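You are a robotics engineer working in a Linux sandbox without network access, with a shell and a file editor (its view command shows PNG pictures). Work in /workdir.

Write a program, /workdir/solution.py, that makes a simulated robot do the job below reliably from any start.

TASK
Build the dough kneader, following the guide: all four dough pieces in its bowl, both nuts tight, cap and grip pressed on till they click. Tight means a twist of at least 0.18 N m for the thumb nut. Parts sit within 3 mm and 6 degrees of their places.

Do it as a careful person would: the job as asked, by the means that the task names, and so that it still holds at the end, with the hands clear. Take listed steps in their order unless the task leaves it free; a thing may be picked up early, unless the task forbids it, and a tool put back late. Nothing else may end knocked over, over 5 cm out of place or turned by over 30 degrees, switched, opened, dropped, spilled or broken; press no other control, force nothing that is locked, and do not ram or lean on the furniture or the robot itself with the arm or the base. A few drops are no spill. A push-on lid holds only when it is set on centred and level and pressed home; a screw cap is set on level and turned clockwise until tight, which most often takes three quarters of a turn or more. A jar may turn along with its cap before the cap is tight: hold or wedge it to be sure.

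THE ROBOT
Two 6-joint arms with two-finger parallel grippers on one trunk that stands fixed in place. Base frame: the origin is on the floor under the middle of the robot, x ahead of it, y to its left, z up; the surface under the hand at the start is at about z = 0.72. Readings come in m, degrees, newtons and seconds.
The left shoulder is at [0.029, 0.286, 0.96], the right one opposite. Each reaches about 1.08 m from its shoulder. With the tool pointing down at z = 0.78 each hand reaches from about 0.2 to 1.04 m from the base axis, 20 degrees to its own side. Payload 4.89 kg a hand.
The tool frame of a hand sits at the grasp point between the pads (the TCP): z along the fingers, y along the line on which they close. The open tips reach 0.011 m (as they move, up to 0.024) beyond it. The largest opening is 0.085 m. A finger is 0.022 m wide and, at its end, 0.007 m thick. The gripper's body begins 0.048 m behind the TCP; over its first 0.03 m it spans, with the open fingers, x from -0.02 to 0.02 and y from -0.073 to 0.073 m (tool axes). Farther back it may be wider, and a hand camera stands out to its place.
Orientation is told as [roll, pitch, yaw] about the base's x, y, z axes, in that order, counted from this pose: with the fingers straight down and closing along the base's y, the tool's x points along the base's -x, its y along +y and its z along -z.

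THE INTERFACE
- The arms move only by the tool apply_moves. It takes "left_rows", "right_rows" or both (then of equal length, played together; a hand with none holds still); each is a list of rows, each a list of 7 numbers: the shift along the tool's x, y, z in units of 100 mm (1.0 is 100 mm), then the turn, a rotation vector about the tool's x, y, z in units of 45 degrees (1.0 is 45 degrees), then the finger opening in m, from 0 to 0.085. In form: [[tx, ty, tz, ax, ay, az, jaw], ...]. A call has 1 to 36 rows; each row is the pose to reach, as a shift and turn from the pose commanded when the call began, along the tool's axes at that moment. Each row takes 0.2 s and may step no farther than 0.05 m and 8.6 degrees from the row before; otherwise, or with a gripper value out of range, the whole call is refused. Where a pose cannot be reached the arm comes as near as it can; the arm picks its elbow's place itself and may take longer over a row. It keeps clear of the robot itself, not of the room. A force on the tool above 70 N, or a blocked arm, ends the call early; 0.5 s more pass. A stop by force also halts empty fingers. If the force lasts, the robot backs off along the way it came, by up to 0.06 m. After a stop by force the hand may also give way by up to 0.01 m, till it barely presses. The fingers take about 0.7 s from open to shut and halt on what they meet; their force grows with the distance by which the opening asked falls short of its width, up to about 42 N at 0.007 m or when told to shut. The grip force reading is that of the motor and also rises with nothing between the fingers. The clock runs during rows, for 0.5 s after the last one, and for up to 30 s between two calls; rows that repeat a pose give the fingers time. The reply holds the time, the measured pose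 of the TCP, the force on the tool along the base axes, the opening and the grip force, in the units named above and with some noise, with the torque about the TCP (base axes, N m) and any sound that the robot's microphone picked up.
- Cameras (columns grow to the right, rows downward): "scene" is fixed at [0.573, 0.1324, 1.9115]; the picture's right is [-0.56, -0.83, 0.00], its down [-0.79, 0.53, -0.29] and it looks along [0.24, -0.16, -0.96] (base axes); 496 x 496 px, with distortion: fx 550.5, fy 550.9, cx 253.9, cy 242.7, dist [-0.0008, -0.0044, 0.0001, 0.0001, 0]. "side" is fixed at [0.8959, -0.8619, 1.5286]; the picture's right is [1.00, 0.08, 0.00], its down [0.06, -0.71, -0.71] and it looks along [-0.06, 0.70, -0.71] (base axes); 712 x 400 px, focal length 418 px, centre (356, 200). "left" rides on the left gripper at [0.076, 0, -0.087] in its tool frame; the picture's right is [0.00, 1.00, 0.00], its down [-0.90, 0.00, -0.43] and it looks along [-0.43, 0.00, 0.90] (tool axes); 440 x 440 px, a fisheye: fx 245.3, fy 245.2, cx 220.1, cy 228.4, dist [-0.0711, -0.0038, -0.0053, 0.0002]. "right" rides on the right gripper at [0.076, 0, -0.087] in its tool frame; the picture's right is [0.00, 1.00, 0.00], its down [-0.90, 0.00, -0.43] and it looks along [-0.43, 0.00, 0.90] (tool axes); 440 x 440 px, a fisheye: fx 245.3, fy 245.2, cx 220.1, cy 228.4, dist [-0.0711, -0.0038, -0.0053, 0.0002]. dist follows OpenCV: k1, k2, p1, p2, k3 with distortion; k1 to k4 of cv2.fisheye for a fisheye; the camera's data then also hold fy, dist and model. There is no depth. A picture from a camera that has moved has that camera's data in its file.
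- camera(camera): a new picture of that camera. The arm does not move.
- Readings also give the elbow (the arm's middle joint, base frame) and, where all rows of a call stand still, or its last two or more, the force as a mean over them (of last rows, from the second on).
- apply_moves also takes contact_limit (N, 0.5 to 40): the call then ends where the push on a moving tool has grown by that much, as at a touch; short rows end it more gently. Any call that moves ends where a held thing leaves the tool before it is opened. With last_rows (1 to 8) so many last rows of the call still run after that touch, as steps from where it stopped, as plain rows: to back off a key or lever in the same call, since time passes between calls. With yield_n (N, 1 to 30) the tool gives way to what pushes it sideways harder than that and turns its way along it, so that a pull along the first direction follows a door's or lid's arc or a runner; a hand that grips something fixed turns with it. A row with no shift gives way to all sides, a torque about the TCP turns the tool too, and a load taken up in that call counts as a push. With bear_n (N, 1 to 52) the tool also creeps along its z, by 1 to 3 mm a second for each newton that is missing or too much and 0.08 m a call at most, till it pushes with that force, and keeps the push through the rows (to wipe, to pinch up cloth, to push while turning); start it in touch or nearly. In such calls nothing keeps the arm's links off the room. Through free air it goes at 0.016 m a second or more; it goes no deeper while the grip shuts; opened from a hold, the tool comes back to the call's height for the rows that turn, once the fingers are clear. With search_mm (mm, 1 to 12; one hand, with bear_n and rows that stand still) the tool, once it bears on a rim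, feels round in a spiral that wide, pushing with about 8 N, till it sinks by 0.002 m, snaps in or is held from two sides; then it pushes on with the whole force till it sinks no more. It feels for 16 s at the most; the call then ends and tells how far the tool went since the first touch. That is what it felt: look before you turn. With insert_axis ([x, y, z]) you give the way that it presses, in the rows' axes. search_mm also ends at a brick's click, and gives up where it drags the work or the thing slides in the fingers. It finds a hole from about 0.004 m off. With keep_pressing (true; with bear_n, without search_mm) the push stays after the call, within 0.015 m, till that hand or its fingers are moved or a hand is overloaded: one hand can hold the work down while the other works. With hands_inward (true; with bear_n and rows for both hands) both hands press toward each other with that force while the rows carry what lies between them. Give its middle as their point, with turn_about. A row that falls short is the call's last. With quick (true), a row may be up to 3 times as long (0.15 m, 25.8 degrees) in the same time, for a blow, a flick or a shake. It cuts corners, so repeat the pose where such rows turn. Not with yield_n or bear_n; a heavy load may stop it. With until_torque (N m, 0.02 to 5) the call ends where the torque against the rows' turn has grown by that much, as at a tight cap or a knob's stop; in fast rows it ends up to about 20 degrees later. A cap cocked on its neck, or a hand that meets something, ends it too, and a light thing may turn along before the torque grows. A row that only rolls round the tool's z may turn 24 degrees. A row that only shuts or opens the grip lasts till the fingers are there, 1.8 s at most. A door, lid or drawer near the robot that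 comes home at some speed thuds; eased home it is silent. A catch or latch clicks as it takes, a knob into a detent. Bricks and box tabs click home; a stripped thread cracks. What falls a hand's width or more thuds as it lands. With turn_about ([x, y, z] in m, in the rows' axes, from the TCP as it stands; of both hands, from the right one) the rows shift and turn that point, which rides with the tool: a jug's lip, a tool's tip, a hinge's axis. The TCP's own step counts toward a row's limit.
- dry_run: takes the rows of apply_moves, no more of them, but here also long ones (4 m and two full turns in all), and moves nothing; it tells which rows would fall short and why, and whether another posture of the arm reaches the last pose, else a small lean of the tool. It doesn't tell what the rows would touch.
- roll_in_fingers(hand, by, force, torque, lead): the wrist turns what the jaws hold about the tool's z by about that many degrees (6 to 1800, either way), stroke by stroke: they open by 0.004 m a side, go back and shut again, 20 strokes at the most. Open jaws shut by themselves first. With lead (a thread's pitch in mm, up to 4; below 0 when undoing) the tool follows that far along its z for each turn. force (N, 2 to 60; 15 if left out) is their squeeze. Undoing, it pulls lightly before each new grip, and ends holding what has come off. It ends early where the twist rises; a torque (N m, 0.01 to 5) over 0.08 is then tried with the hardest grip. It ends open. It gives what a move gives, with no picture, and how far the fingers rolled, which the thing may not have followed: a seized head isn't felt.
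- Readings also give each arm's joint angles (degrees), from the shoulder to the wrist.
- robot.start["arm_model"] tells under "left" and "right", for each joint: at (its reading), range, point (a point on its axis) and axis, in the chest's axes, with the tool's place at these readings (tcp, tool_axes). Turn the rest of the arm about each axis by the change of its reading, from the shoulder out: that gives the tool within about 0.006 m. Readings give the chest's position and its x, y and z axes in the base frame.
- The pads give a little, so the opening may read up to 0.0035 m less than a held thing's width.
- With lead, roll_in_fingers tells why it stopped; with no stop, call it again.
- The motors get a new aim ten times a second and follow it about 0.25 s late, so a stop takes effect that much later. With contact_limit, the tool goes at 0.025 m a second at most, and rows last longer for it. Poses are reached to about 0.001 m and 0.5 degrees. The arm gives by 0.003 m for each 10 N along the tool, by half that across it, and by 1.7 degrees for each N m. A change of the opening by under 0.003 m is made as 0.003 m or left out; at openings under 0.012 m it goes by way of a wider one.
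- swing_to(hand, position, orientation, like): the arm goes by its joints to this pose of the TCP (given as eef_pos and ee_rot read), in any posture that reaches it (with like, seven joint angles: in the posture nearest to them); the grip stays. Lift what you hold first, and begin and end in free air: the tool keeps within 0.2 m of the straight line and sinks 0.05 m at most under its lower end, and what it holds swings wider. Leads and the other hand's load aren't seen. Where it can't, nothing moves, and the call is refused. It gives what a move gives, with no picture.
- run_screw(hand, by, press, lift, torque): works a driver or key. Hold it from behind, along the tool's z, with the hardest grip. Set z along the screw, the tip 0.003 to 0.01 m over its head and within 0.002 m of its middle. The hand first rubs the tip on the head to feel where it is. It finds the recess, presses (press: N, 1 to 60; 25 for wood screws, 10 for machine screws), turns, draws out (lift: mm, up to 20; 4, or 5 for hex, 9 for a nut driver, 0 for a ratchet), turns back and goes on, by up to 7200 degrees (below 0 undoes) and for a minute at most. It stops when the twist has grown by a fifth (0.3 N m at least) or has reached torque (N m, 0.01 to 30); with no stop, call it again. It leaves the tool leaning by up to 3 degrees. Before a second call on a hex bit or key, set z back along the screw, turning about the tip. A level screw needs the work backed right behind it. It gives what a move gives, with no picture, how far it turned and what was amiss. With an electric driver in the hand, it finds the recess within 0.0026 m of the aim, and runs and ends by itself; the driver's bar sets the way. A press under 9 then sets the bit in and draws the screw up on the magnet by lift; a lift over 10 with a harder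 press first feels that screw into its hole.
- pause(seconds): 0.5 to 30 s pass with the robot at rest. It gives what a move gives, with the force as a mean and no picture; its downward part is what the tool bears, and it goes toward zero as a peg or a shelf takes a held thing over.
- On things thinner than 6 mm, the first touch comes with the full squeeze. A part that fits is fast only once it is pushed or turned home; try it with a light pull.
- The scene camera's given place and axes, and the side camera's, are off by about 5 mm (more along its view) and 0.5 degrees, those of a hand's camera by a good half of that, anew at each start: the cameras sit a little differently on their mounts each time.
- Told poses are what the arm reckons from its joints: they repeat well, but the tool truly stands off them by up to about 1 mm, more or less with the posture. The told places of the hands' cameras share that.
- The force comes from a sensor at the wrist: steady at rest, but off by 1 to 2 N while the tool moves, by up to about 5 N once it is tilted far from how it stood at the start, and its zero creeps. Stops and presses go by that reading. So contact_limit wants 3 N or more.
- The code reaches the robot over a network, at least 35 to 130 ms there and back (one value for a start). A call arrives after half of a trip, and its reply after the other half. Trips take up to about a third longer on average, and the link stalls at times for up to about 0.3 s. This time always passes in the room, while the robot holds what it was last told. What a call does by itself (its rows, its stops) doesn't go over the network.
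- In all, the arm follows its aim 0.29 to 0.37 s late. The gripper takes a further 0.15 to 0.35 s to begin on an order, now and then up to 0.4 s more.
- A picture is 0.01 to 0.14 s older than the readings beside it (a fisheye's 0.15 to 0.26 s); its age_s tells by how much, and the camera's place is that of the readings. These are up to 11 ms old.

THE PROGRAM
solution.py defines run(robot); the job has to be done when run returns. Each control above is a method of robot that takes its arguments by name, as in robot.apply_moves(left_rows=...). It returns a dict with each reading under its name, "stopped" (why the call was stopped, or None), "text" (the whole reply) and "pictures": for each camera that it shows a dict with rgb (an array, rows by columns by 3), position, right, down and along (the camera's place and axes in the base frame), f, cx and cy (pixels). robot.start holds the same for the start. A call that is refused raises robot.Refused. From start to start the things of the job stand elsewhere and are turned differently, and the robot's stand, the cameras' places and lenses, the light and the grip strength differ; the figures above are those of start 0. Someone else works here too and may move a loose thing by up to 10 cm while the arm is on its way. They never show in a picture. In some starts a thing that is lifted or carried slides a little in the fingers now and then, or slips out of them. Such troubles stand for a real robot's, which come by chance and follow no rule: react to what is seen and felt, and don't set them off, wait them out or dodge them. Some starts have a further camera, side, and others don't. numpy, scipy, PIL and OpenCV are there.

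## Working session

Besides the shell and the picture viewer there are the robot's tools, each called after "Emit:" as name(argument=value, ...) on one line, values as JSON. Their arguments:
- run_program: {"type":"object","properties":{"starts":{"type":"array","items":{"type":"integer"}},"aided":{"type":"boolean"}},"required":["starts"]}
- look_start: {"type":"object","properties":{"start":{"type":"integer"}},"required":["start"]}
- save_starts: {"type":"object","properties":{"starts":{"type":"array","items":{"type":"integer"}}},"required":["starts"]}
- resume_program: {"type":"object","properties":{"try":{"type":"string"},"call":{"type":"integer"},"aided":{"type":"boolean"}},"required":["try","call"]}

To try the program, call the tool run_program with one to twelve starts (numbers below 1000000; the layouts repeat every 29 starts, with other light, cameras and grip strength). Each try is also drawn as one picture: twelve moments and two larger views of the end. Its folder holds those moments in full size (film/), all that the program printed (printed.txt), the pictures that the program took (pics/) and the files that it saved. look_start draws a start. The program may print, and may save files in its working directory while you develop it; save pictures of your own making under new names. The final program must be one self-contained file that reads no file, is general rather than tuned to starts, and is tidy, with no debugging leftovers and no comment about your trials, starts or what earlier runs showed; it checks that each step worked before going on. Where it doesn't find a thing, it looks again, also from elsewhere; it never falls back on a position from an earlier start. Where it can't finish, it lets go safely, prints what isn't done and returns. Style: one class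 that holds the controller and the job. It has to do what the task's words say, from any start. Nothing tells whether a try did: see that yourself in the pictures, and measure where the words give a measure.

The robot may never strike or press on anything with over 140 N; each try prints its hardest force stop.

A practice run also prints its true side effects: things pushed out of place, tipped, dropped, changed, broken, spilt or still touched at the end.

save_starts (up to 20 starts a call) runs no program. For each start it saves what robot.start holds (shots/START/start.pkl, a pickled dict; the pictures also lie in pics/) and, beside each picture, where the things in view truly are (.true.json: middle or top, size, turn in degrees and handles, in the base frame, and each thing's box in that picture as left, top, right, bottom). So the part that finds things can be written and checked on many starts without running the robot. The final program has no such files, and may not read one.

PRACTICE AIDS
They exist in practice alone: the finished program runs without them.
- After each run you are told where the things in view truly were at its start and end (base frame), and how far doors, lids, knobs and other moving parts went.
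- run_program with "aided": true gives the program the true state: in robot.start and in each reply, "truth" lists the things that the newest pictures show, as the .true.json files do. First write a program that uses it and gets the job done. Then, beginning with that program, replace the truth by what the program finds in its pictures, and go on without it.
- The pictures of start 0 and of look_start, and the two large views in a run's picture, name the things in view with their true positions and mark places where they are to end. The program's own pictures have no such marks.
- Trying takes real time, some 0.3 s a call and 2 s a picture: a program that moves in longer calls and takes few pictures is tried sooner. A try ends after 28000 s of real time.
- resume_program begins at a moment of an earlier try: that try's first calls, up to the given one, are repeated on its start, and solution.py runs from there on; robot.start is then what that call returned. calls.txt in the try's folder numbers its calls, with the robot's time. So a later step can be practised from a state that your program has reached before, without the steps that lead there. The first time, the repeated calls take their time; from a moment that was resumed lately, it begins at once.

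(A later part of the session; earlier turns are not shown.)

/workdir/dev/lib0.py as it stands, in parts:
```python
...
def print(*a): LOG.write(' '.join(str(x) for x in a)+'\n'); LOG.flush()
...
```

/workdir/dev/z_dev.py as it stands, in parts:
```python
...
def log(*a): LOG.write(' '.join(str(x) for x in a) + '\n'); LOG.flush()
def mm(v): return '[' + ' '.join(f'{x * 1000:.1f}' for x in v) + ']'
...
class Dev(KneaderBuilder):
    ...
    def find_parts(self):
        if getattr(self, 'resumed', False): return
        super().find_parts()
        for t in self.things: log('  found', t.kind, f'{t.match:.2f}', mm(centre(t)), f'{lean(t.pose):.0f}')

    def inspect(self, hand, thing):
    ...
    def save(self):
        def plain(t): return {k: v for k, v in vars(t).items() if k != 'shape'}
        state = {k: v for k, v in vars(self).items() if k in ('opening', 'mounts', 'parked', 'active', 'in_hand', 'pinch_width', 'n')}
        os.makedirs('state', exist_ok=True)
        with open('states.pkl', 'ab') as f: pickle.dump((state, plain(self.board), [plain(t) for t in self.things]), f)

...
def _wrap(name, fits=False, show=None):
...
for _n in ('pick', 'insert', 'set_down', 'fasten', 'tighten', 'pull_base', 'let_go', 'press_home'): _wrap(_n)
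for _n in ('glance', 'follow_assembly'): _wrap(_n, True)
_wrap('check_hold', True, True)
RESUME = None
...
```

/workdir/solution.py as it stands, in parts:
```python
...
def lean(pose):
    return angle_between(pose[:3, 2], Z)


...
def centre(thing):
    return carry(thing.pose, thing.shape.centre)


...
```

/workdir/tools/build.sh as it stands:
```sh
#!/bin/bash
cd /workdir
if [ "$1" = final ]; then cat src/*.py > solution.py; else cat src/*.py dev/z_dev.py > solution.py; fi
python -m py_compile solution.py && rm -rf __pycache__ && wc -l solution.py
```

```bash
cd /workdir && python - <<'E'
p='dev/z_dev.py'; s=open(p).read()
s=s.replace("""        if getattr(self, 'resumed', False): return
        super().find_parts()
        for t in self.things: log('  found', t.kind, f'{t.match:.2f}', mm(centre(t)), f'{lean(t.pose):.0f}')
""","""        return getattr(self, 'resumed', False) or super().find_parts()

    def take_stock(self, views):
        super().take_stock(views)
        for t in self.things: log('  found', t.kind, f'{t.match:.2f}', mm(centre(t)), f'{lean(t.pose):.0f}', 'LOST' * t.lost)
""")
s=s.replace("for _n in ('glance', 'follow_assembly'): _wrap(_n, True)","for _n in ('glance', 'follow_assembly'): _wrap(_n, True)\nfor _n in ('count_dough', 'find_on_seat', 'locate'): _wrap(_n)")
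s=s.replace("        state = {k: v for k, v in vars(self).items() if k in (","        if self.board is None: return\n        state = {k: v for k, v in vars(self).items() if k in (")
s=s.replace("        os.makedirs('state', exist_ok=True)\n","")
open(p,'w').write(s)
E
tools/build.sh; python -m pyflakes solution.py 2>&1 | head -20; (OMP_NUM_THREADS=1 timeout 500 python /tmp/p2.py 29,34,36,55 2>&1 | tail -40)
```

```text
1975 solution.py
python3.13: No module named pyflakes
== start 29 layout 0 right reach ok True 4
   nut lean0: [r stage w28 tilt22>tilt23 ->lean0 1.7s] [r FIT w28 tilt0>tilt2 ->lean2 0.1s]
   nut lean0: [r stage w28 tilt22>tilt23 ->lean0 0.2s] [r FIT w28 tilt0>tilt2 ->lean2 0.1s]
   grip lean86: [l stage w26 tilt41>tilt45 ->lean0 1.8s] [r FIT w26 tilt0>tilt2 ->lean2 0.3s]
   steady [ 0.743 -0.056  0.887] crank -19 worker [ 16.  46.  53. 102.  90.   5.] ('tilt55', -30, array([ 24.,  43.,  96., 194.,  85.,  -3.]), 'cam down') 0.4
== start 34 layout 5 right reach ok False 4
   pull 0.035 -160 [] 0.5
   nut lean50: [r stage w28 tilt17>tilt23 ->lean90 0.7s] [r stage w28 tilt45>tilt45 ->lean0 0.2s] [r FIT w28 tilt0>tilt0 ->lean0 0.1s]
   nut lean90: [r stage w28 tilt0>tilt0 ->lean90 0.7s] [r stage w28 tilt45>tilt45 ->lean0 0.2s] [r FIT w28 tilt0>tilt0 ->lean0 0.1s]
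   grip lean86: [l stage w26 tilt4>tilt4 ->lean86 0.3s] [r stage w26 tilt41>tilt45 ->lean0 0.2s] [r FIT w26 tilt0>tilt0 ->lean0 0.2s]
   steady [ 0.779 -0.135  0.89 ] crank 4 worker [11. 51. 45. 96. 90.  7.] ('tilt75', -30, array([ 29.,  59.,  81., 215.,  89.,  -0.]), 'cam down') 0.3
== start 36 layout 7 right reach ok True 4
   dough lean0: [l stage w38 tilt0>tilt0 ->lean0 1.8s] [r FIT w38 tilt0>tilt0 ->lean0 gap36 0.5s]
   dough lean0: [l stage w38 tilt0>tilt0 ->lean0 1.2s] [r FIT w38 tilt0>tilt0 ->lean0 gap36 0.2s]
   nut lean0: [r stage w28 tilt7>tilt8 ->lean0 0.3s] [r FIT w28 tilt0>tilt1 ->lean1 0.1s]
   bush lean180: [r stage w21 tilt45>tilt45 ->lean90 0.4s] [r stage w34 tilt45>tilt45 ->lean0 0.2s] [r FIT w34 tilt0>tilt1 ->lean1 0.8s]
   grip lean86: [l stage w26 tilt4>tilt4 ->lean86 0.7s] [r stage w26 tilt41>tilt45 ->lean0 0.2s] [r FIT w26 tilt0>tilt1 ->lean1 0.2s]
   steady [ 0.8   -0.165  0.89 ] crank -6 worker [ 8. 53. 40. 92. 90. -1.] ('tilt65', -45, array([ 25.,  57.,  75., 195.,  72.,  -9.]), 'cam down') 0.3
== start 55 layout 26 right reach ok False 4
   pull 0.045 -150 [] 0.4
   dough lean0: [l stage w38 tilt0>tilt0 ->lean0 1.8s] [r FIT w38 tilt0>tilt0 ->lean0 gap36 0.5s]
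   dough lean0: [l stage w38 tilt0>tilt0 ->lean0 1.1s] [r FIT w38 tilt0>tilt0 ->lean0 gap37 0.3s]
   nut lean50: [r stage w28 tilt25>tilt15 ->lean90 0.4s] [r stage w28 tilt45>tilt45 ->lean0 0.2s] [r FIT w28 tilt0>tilt0 ->lean0 0.1s]
   nut lean0: [r stage w28 tilt15>tilt15 ->lean0 0.3s] [r FIT w28 tilt0>tilt0 ->lean0 0.0s]
   cap lean179: [r stage w22 tilt45>tilt45 ->lean90 0.5s] [r stage w22 tilt45>tilt45 ->lean0 0.2s] [r FIT w22 tilt0>tilt0 ->lean0 0.1s]
   grip lean86: [l stage w26 tilt41>tilt45 ->lean0 0.2s] [r FIT w26 tilt0>tilt0 ->lean0 0.2s]
   steady [ 0.831 -0.122  0.889] crank -90 worker [ 8. 47. 51. 98. 90. -7.] ('tilt55', -75, array([ 15.,  57.,  62., 155.,  45., -44.]), 'cam down') 0.3
```

Emit:
run_program(starts=[36,34,55,30], aided=true)

```text
start 36: the program ran to its end; ended at 141 s after 51 calls; force stops 0; side effects: none; picture: runs/018_start36/film.png
truly, at the start (base frame, m): kneader base middle [0.801, -0.165, 0.798], turned -6.0 degrees; kneader bowl middle [0.882, 0.105, 0.769], turned -90.0 degrees; dough paddle middle [0.917, -0.375, 0.797], turned -90.0 degrees; dough piece middle [0.568, 0.146, 0.736], turned 8.0 degrees; dough piece middle [0.639, 0.253, 0.739], turned -133.0 degrees; dough piece middle [0.644, 0.103, 0.74], turned 112.0 degrees; dough piece middle [0.598, 0.001, 0.736], turned -172.0 degrees; cross bar middle [0.791, -0.503, 0.735], turned -96.0 degrees; brass bush middle [0.67, -0.637, 0.73], turned -1.0 degrees; crank arm middle [0.61, -0.357, 0.738], turned 87.0 degrees; thumb nut middle [1.005, -0.478, 0.729], turned 76.0 degrees; thumb nut middle [0.93, -0.58, 0.738], turned -13.0 degrees; red cap middle [0.708, -0.643, 0.727], turned 137.0 degrees; wooden grip middle [0.85, 0.271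, 0.741], turned -157.0 degrees
truly, at the end (base frame, m): kneader base middle [0.801, -0.165, 0.798], turned -6.0 degrees; kneader bowl middle [0.882, 0.105, 0.769], turned -90.0 degrees; dough paddle middle [0.917, -0.375, 0.797], turned -90.0 degrees; dough piece middle [0.568, 0.146, 0.736], turned 8.0 degrees; dough piece middle [0.639, 0.253, 0.739], turned -133.0 degrees; dough piece middle [0.644, 0.103, 0.74], turned 112.0 degrees; dough piece middle [0.598, 0.001, 0.736], turned -172.0 degrees; cross bar middle [0.791, -0.503, 0.735], turned -96.0 degrees; brass bush middle [0.67, -0.637, 0.73], turned -1.0 degrees; crank arm middle [0.61, -0.357, 0.738], turned 87.0 degrees; thumb nut middle [1.005, -0.478, 0.729], turned 76.0 degrees; thumb nut middle [0.93, -0.58, 0.738], turned -13.0 degrees; red cap middle [0.708, -0.643, 0.727], turned 137.0 degrees; wooden grip middle [0.85, 0.271, 0.741], turned -157.0 degrees; napkin middle [0.611, 0.439, 0.72], its own corners [[0.478, 0.575, 0.721], [0.474, 0.315, 0.721], [0.737, 0.308, 0.721], [0.741, 0.568, 0.722]], 100% lying open; kitchen scale tare button middle [0.225, -0.739, 0.779], slid to -0.0 (shut 0.0, open 0.002)
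truly, parts that move: kitchen scale tare button slides from 0 (shut) to 2 (open) mm: -0 at the start, -0 to -0 on the way, -0 at the end
d_parts
    return getattr(self, 'resumed', False) or super().find_parts()
                                              ~~~~~~~~~~~~~~~~~~^^
  File "solution.py", line 1253, in find_parts
    self.take_stock(views)
    ~~~~~~~~~~~~~~~^^^^^^^
  File "solution.py", line 1916, in take_stock
    for t in self.things: log('  found', t.kind, f'{t.match:.2f}', mm(centre(t)), f'{lean(t.pose):.0f}', 'LOST' * t.lost)
                                                                                                         ~~~~~~~^~~~~~~~
TypeError: can't multiply sequence by non-int of type 'numpy.bool'

start 34: the program ran to its end; ended at 141 s after 51 calls; force stops 0; side effects: none; picture: runs/018_start34/film.png
truly, at the start (base frame, m): kneader base middle [0.815, -0.122, 0.798], turned -176.0 degrees; kneader bowl middle [0.882, 0.105, 0.769], turned -90.0 degrees; dough paddle middle [0.917, -0.375, 0.797], turned -90.0 degrees; dough piece middle [0.771, 0.234, 0.745], turned -63.0 degrees; dough piece middle [0.646, 0.26, 0.74], turned -67.0 degrees; dough piece middle [0.724, 0.078, 0.745], turned -101.0 degrees; dough piece middle [0.597, -0.07, 0.736], turned 37.0 degrees; cross bar middle [0.822, -0.44, 0.735], turned -90.0 degrees; brass bush middle [0.637, -0.464, 0.734], turned 25.0 degrees; crank arm middle [0.669, -0.293, 0.747], turned 44.0 degrees; thumb nut middle [0.989, -0.595, 0.733], turned 50.0 degrees; thumb nut middle [0.918, -0.606, 0.733], turned 173.0 degrees; red cap middle [0.733, -0.512, 0.736], turned -110.0 degrees; wooden grip middle [0.906, 0.23, 0.741], turned -8.0 degrees
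truly, at the end (base frame, m): kneader base middle [0.815, -0.122, 0.798], turned -176.0 degrees; kneader bowl middle [0.882, 0.105, 0.769], turned -90.0 degrees; dough paddle middle [0.917, -0.375, 0.797], turned -90.0 degrees; dough piece middle [0.771, 0.234, 0.745], turned -63.0 degrees; dough piece middle [0.646, 0.26, 0.74], turned -67.0 degrees; dough piece middle [0.724, 0.078, 0.745], turned -101.0 degrees; dough piece middle [0.597, -0.07, 0.736], turned 37.0 degrees; cross bar middle [0.822, -0.44, 0.735], turned -90.0 degrees; brass bush middle [0.637, -0.464, 0.734], turned 25.0 degrees; crank arm middle [0.669, -0.293, 0.747], turned 44.0 degrees; thumb nut middle [0.989, -0.595, 0.733], turned 50.0 degrees; thumb nut middle [0.918, -0.606, 0.733], turned 173.0 degrees; red cap middle [0.733, -0.512, 0.736], turned -110.0 degrees; wooden grip middle [0.906, 0.23, 0.741], turned -8.0 degrees; napkin middle [0.612, 0.438, 0.72], its own corners [[0.478, 0.575, 0.721], [0.474, 0.315, 0.721], [0.737, 0.307, 0.721], [0.741, 0.567, 0.722]], 100% lying open; kitchen scale tare button middle [0.225, -0.739, 0.779], slid to -0.0 (shut 0.0, open 0.002)
truly, parts that move: kitchen scale tare button slides from 0 (shut) to 2 (open) mm: -0 at the start, -0 to -0 on the way, -0 at the end
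d_parts
    return getattr(self, 'resumed', False) or super().find_parts()
                                              ~~~~~~~~~~~~~~~~~~^^
  File "solution.py", line 1253, in find_parts
    self.take_stock(views)
    ~~~~~~~~~~~~~~~^^^^^^^
  File "solution.py", line 1916, in take_stock
    for t in self.things: log('  found', t.kind, f'{t.match:.2f}', mm(centre(t)), f'{lean(t.pose):.0f}', 'LOST' * t.lost)
                                                                                                         ~~~~~~~^~~~~~~~
TypeError: can't multiply sequence by non-int of type 'numpy.bool'

start 55: the program ran to its end; ended at 142 s after 51 calls; force stops 0; side effects: none; picture: runs/018_start55/film.png
truly, at the start (base frame, m): kneader base middle [0.872, -0.1, 0.798], turned -90.0 degrees; kneader bowl middle [0.932, 0.155, 0.769], turned -90.0 degrees; dough paddle middle [0.967, -0.325, 0.797], turned -90.0 degrees; dough piece middle [0.794, 0.2, 0.745], turned 132.0 degrees; dough piece middle [0.689, 0.247, 0.739], turned -27.0 degrees; dough piece middle [0.737, 0.137, 0.745], turned 10.0 degrees; dough piece middle [0.709, -0.109, 0.745], turned 36.0 degrees; cross bar middle [0.872, -0.39, 0.735], turned -90.0 degrees; brass bush middle [0.642, -0.469, 0.73], turned -69.0 degrees; crank arm middle [0.685, -0.001, 0.743], turned -109.0 degrees; thumb nut middle [1.046, -0.44, 0.733], turned 108.0 degrees; thumb nut middle [1.027, -0.525, 0.738], turned -144.0 degrees; red cap middle [0.791, -0.58, 0.727], turned -92.0 degrees; wooden grip middle [0.877, 0.316, 0.741], turned 39.0 degrees
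truly, at the end (base frame, m): kneader base middle [0.872, -0.1, 0.798], turned -90.0 degrees; kneader bowl middle [0.932, 0.155, 0.769], turned -90.0 degrees; dough paddle middle [0.967, -0.325, 0.797], turned -90.0 degrees; dough piece middle [0.794, 0.2, 0.745], turned 132.0 degrees; dough piece middle [0.689, 0.247, 0.739], turned -27.0 degrees; dough piece middle [0.737, 0.137, 0.745], turned 10.0 degrees; dough piece middle [0.709, -0.109, 0.745], turned 36.0 degrees; cross bar middle [0.872, -0.39, 0.735], turned -90.0 degrees; brass bush middle [0.642, -0.469, 0.73], turned -69.0 degrees; crank arm middle [0.685, -0.001, 0.743], turned -109.0 degrees; thumb nut middle [1.046, -0.44, 0.733], turned 108.0 degrees; thumb nut middle [1.027, -0.525, 0.738], turned -144.0 degrees; red cap middle [0.791, -0.58, 0.727], turned -92.0 degrees; wooden grip middle [0.877, 0.316, 0.741], turned 39.0 degrees; kitchen scale tare button middle [0.275, -0.689, 0.779], slid to -0.0 (shut 0.0, open 0.002); napkin middle [0.662, 0.488, 0.72], its own corners [[0.528, 0.625, 0.721], [0.524, 0.364, 0.721], [0.787, 0.357, 0.721], [0.791, 0.617, 0.722]], 100% lying open
truly, parts that move: kitchen scale tare button slides from 0 (shut) to 2 (open) mm: -0 at the start, -0 to -0 on the way, -0 at the end
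d_parts
    return getattr(self, 'resumed', False) or super().find_parts()
                                              ~~~~~~~~~~~~~~~~~~^^
  File "solution.py", line 1253, in find_parts
    self.take_stock(views)
    ~~~~~~~~~~~~~~~^^^^^^^
  File "solution.py", line 1916, in take_stock
    for t in self.things: log('  found', t.kind, f'{t.match:.2f}', mm(centre(t)), f'{lean(t.pose):.0f}', 'LOST' * t.lost)
                                                                                                         ~~~~~~~^~~~~~~~
TypeError: can't multiply sequence by non-int of type 'numpy.bool'

start 30: the program ran to its end; ended at 140 s after 49 calls; force stops 0; side effects: none; picture: runs/018_start30/film.png
truly, at the start (base frame, m): kneader base middle [0.546, -0.546, 0.798], turned -135.0 degrees; kneader bowl middle [0.769, -0.408, 0.769], turned -135.0 degrees; dough paddle middle [0.454, -0.772, 0.797], turned -135.0 degrees; dough piece middle [0.694, -0.143, 0.74], turned -46.0 degrees; dough piece middle [0.764, -0.233, 0.745], turned -144.0 degrees; dough piece middle [0.623, -0.268, 0.745], turned -54.0 degrees; dough piece middle [0.493, -0.312, 0.737], turned 5.0 degrees; cross bar middle [0.341, -0.751, 0.735], turned -135.0 degrees; brass bush middle [0.109, -0.751, 0.734], turned -60.0 degrees; crank arm middle [0.35, -0.666, 0.747], turned 38.0 degrees; thumb nut middle [0.489, -0.832, 0.738], turned -62.0 degrees; thumb nut middle [0.351, -0.956, 0.738], turned -103.0 degrees; red cap middle [0.12, -0.845, 0.727], turned -68.0 degrees; wooden grip middle [0.832, -0.216, 0.741], turned 153.0 degrees; grey work board middle [0.546, -0.546, 0.724], turned -135.0 degrees
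truly, at the end (base frame, m): kneader base middle [0.546, -0.546, 0.798], turned -135.0 degrees; kneader bowl middle [0.769, -0.408, 0.769], turned -135.0 degrees; dough paddle middle [0.454, -0.772, 0.797], turned -135.0 degrees; dough piece middle [0.694, -0.143, 0.74], turned -46.0 degrees; dough piece middle [0.764, -0.233, 0.745], turned -144.0 degrees; dough piece middle [0.623, -0.268, 0.745], turned -54.0 degrees; dough piece middle [0.493, -0.312, 0.737], turned 5.0 degrees; cross bar middle [0.341, -0.751, 0.735], turned -135.0 degrees; brass bush middle [0.109, -0.751, 0.734], turned -60.0 degrees; crank arm middle [0.35, -0.666, 0.747], turned 38.0 degrees; thumb nut middle [0.489, -0.832, 0.738], turned -62.0 degrees; thumb nut middle [0.351, -0.956, 0.738], turned -103.0 degrees; red cap middle [0.12, -0.845, 0.727], turned -68.0 degrees; wooden grip middle [0.832, -0.216, 0.741], turned 153.0 degrees; grey work board middle [0.546, -0.546, 0.724], turned -135.0 degrees; kneader guide middle [0.732, -0.732, 0.853], turned -135.0 degrees
d_parts
    return getattr(self, 'resumed', False) or super().find_parts()
                                              ~~~~~~~~~~~~~~~~~~^^
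  File "solution.py", line 1253, in find_parts
    self.take_stock(views)
    ~~~~~~~~~~~~~~~^^^^^^^
  File "solution.py", line 1916, in take_stock
    for t in self.things: log('  found', t.kind, f'{t.match:.2f}', mm(centre(t)), f'{lean(t.pose):.0f}', 'LOST' * t.lost)
                                                                                                         ~~~~~~~^~~~~~~~
TypeError: can't multiply sequence by non-int of type 'numpy.bool'
```

```bash
cd /workdir && sed -i "s/'LOST' \* t.lost/'LOST' * bool(t.lost)/" dev/z_dev.py && tools/build.sh && python - <<'E'
# crude undefined-name check
import ast,builtins
src=open('/workdir/solution.py').read(); t=ast.parse(src)
defined=set(dir(builtins))
for n in ast.walk(t):
    if isinstance(n,(ast.FunctionDef,ast.ClassDef)): defined.add(n.name)
    elif isinstance(n,ast.Name) and isinstance(n.ctx,ast.Store): defined.add(n.id)
    elif isinstance(n,ast.arg): defined.add(n.arg)
    elif isinstance(n,(ast.Import,ast.ImportFrom)): defined|={(a.asname or a.name).split('.')[0] for a in n.names}
    elif isinstance(n,ast.ExceptHandler) and n.name: defined.add(n.name)
print({n.id for n in ast.walk(t) if isinstance(n,ast.Name) and n.id not in defined})
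meths={n.name for n in ast.walk(t) if isinstance(n,ast.FunctionDef)}|{n.attr for n in ast.walk(t) if isinstance(n,ast.Attribute) and isinstance(n.ctx,ast.Store)}
print({n.attr for n in ast.walk(t) if isinstance(n,ast.Attribute) and isinstance(n.value,ast.Name) and n.value.id=='self' and n.attr not in meths})
E
```

```text
1975 solution.py
set()
set()
```

Emit:
run_program(starts=[36,55], aided=true)

```text
start 36: the program ran to its end; ended at 1788 s after 645 calls; force stops 0; side effects: none; picture: runs/019_start36/film.png
truly, at the start (base frame, m): kneader base middle [0.801, -0.165, 0.798], turned -6.0 degrees; kneader bowl middle [0.882, 0.105, 0.769], turned -90.0 degrees; dough paddle middle [0.917, -0.375, 0.797], turned -90.0 degrees; dough piece middle [0.568, 0.146, 0.736], turned 8.0 degrees; dough piece middle [0.639, 0.253, 0.739], turned -133.0 degrees; dough piece middle [0.644, 0.103, 0.74], turned 112.0 degrees; dough piece middle [0.598, 0.001, 0.736], turned -172.0 degrees; cross bar middle [0.791, -0.503, 0.735], turned -96.0 degrees; brass bush middle [0.67, -0.637, 0.73], turned -1.0 degrees; crank arm middle [0.61, -0.357, 0.738], turned 87.0 degrees; thumb nut middle [1.005, -0.478, 0.729], turned 76.0 degrees; thumb nut middle [0.93, -0.58, 0.738], turned -13.0 degrees; red cap middle [0.708, -0.643, 0.727], turned 137.0 degrees; wooden grip middle [0.85, 0.271, 0.741], turned -157.0 degrees
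truly, at the end (base frame, m): kneader base middle [0.801, -0.165, 0.798], turned -6.0 degrees; kneader bowl middle [0.8, -0.165, 0.789], turned -92.0 degrees; dough paddle middle [0.802, -0.165, 0.821], turned -4.0 degrees; dough piece middle [0.777, -0.138, 0.769], turned -6.0 degrees; dough piece middle [0.772, -0.186, 0.769], turned -99.0 degrees; dough piece middle [0.832, -0.145, 0.769], turned 34.0 degrees; dough piece middle [0.823, -0.197, 0.769], turned 127.0 degrees; cross bar middle [0.802, -0.165, 0.849], turned -6.0 degrees; brass bush middle [0.803, -0.165, 0.854], turned -27.0 degrees; crank arm middle [0.834, -0.167, 0.883], turned -5.0 degrees; thumb nut middle [0.906, -0.175, 0.864], turned 66.0 degrees; thumb nut middle [0.695, -0.154, 0.864], turned 1.0 degrees; red cap middle [0.805, -0.165, 0.889], turned -122.0 degrees; wooden grip middle [0.866, -0.17, 0.9], turned 170.0 degrees; napkin middle [0.611, 0.439, 0.72], its own corners [[0.478, 0.575, 0.721], [0.474, 0.315, 0.721], [0.737, 0.308, 0.721], [0.741, 0.568, 0.722]], 100% lying open; kitchen scale tare button middle [0.225, -0.739, 0.779], slid to -0.0 (shut 0.0, open 0.002)
truly, parts that move: kitchen scale tare button slides from 0 (shut) to 2 (open) mm: -0 at the start, -0 to -0 on the way, -0 at the end
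The kneader is built.

start 55: the program ran to its end; ended at 1948 s after 723 calls; force stops 2, the hardest at 70 N; side effects: none; picture: runs/019_start55/film.png
truly, at the start (base frame, m): kneader base middle [0.872, -0.1, 0.798], turned -90.0 degrees; kneader bowl middle [0.932, 0.155, 0.769], turned -90.0 degrees; dough paddle middle [0.967, -0.325, 0.797], turned -90.0 degrees; dough piece middle [0.794, 0.2, 0.745], turned 132.0 degrees; dough piece middle [0.689, 0.247, 0.739], turned -27.0 degrees; dough piece middle [0.737, 0.137, 0.745], turned 10.0 degrees; dough piece middle [0.709, -0.109, 0.745], turned 36.0 degrees; cross bar middle [0.872, -0.39, 0.735], turned -90.0 degrees; brass bush middle [0.642, -0.469, 0.73], turned -69.0 degrees; crank arm middle [0.685, -0.001, 0.743], turned -109.0 degrees; thumb nut middle [1.046, -0.44, 0.733], turned 108.0 degrees; thumb nut middle [1.027, -0.525, 0.738], turned -144.0 degrees; red cap middle [0.791, -0.58, 0.727], turned -92.0 degrees; wooden grip middle [0.877, 0.316, 0.741], turned 39.0 degrees
truly, at the end (base frame, m): kneader base middle [0.858, -0.106, 0.798], turned -89.0 degrees; kneader bowl middle [0.858, -0.105, 0.789], turned -60.0 degrees; dough paddle middle [0.858, -0.106, 0.821], turned -89.0 degrees; dough piece middle [0.889, -0.131, 0.769], turned 65.0 degrees; dough piece middle [0.829, -0.08, 0.769], turned -90.0 degrees; dough piece middle [0.883, -0.082, 0.769], turned -85.0 degrees; dough piece middle [0.831, -0.135, 0.769], turned 64.0 degrees; cross bar middle [0.857, -0.105, 0.849], turned 91.0 degrees; brass bush middle [0.858, -0.106, 0.854], turned -57.0 degrees; crank arm middle [0.858, -0.137, 0.883], turned -89.0 degrees; thumb nut middle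 [0.857, 0.0, 0.864], turned 103.0 degrees; thumb nut middle [0.86, -0.212, 0.864], turned -137.0 degrees; red cap middle [0.858, -0.107, 0.889], turned -12.0 degrees; wooden grip middle [0.858, -0.168, 0.901], turned 43.0 degrees; kitchen scale tare button middle [0.275, -0.689, 0.779], slid to -0.0 (shut 0.0, open 0.002); napkin middle [0.662, 0.488, 0.72], its own corners [[0.528, 0.625, 0.721], [0.524, 0.364, 0.721], [0.787, 0.357, 0.721], [0.791, 0.617, 0.722]], 100% lying open
truly, parts that move: kitchen scale tare button slides from 0 (shut) to 2 (open) mm: -0 at the start, -0 to -0 on the way, -0 at the end
The kneader is built.
```

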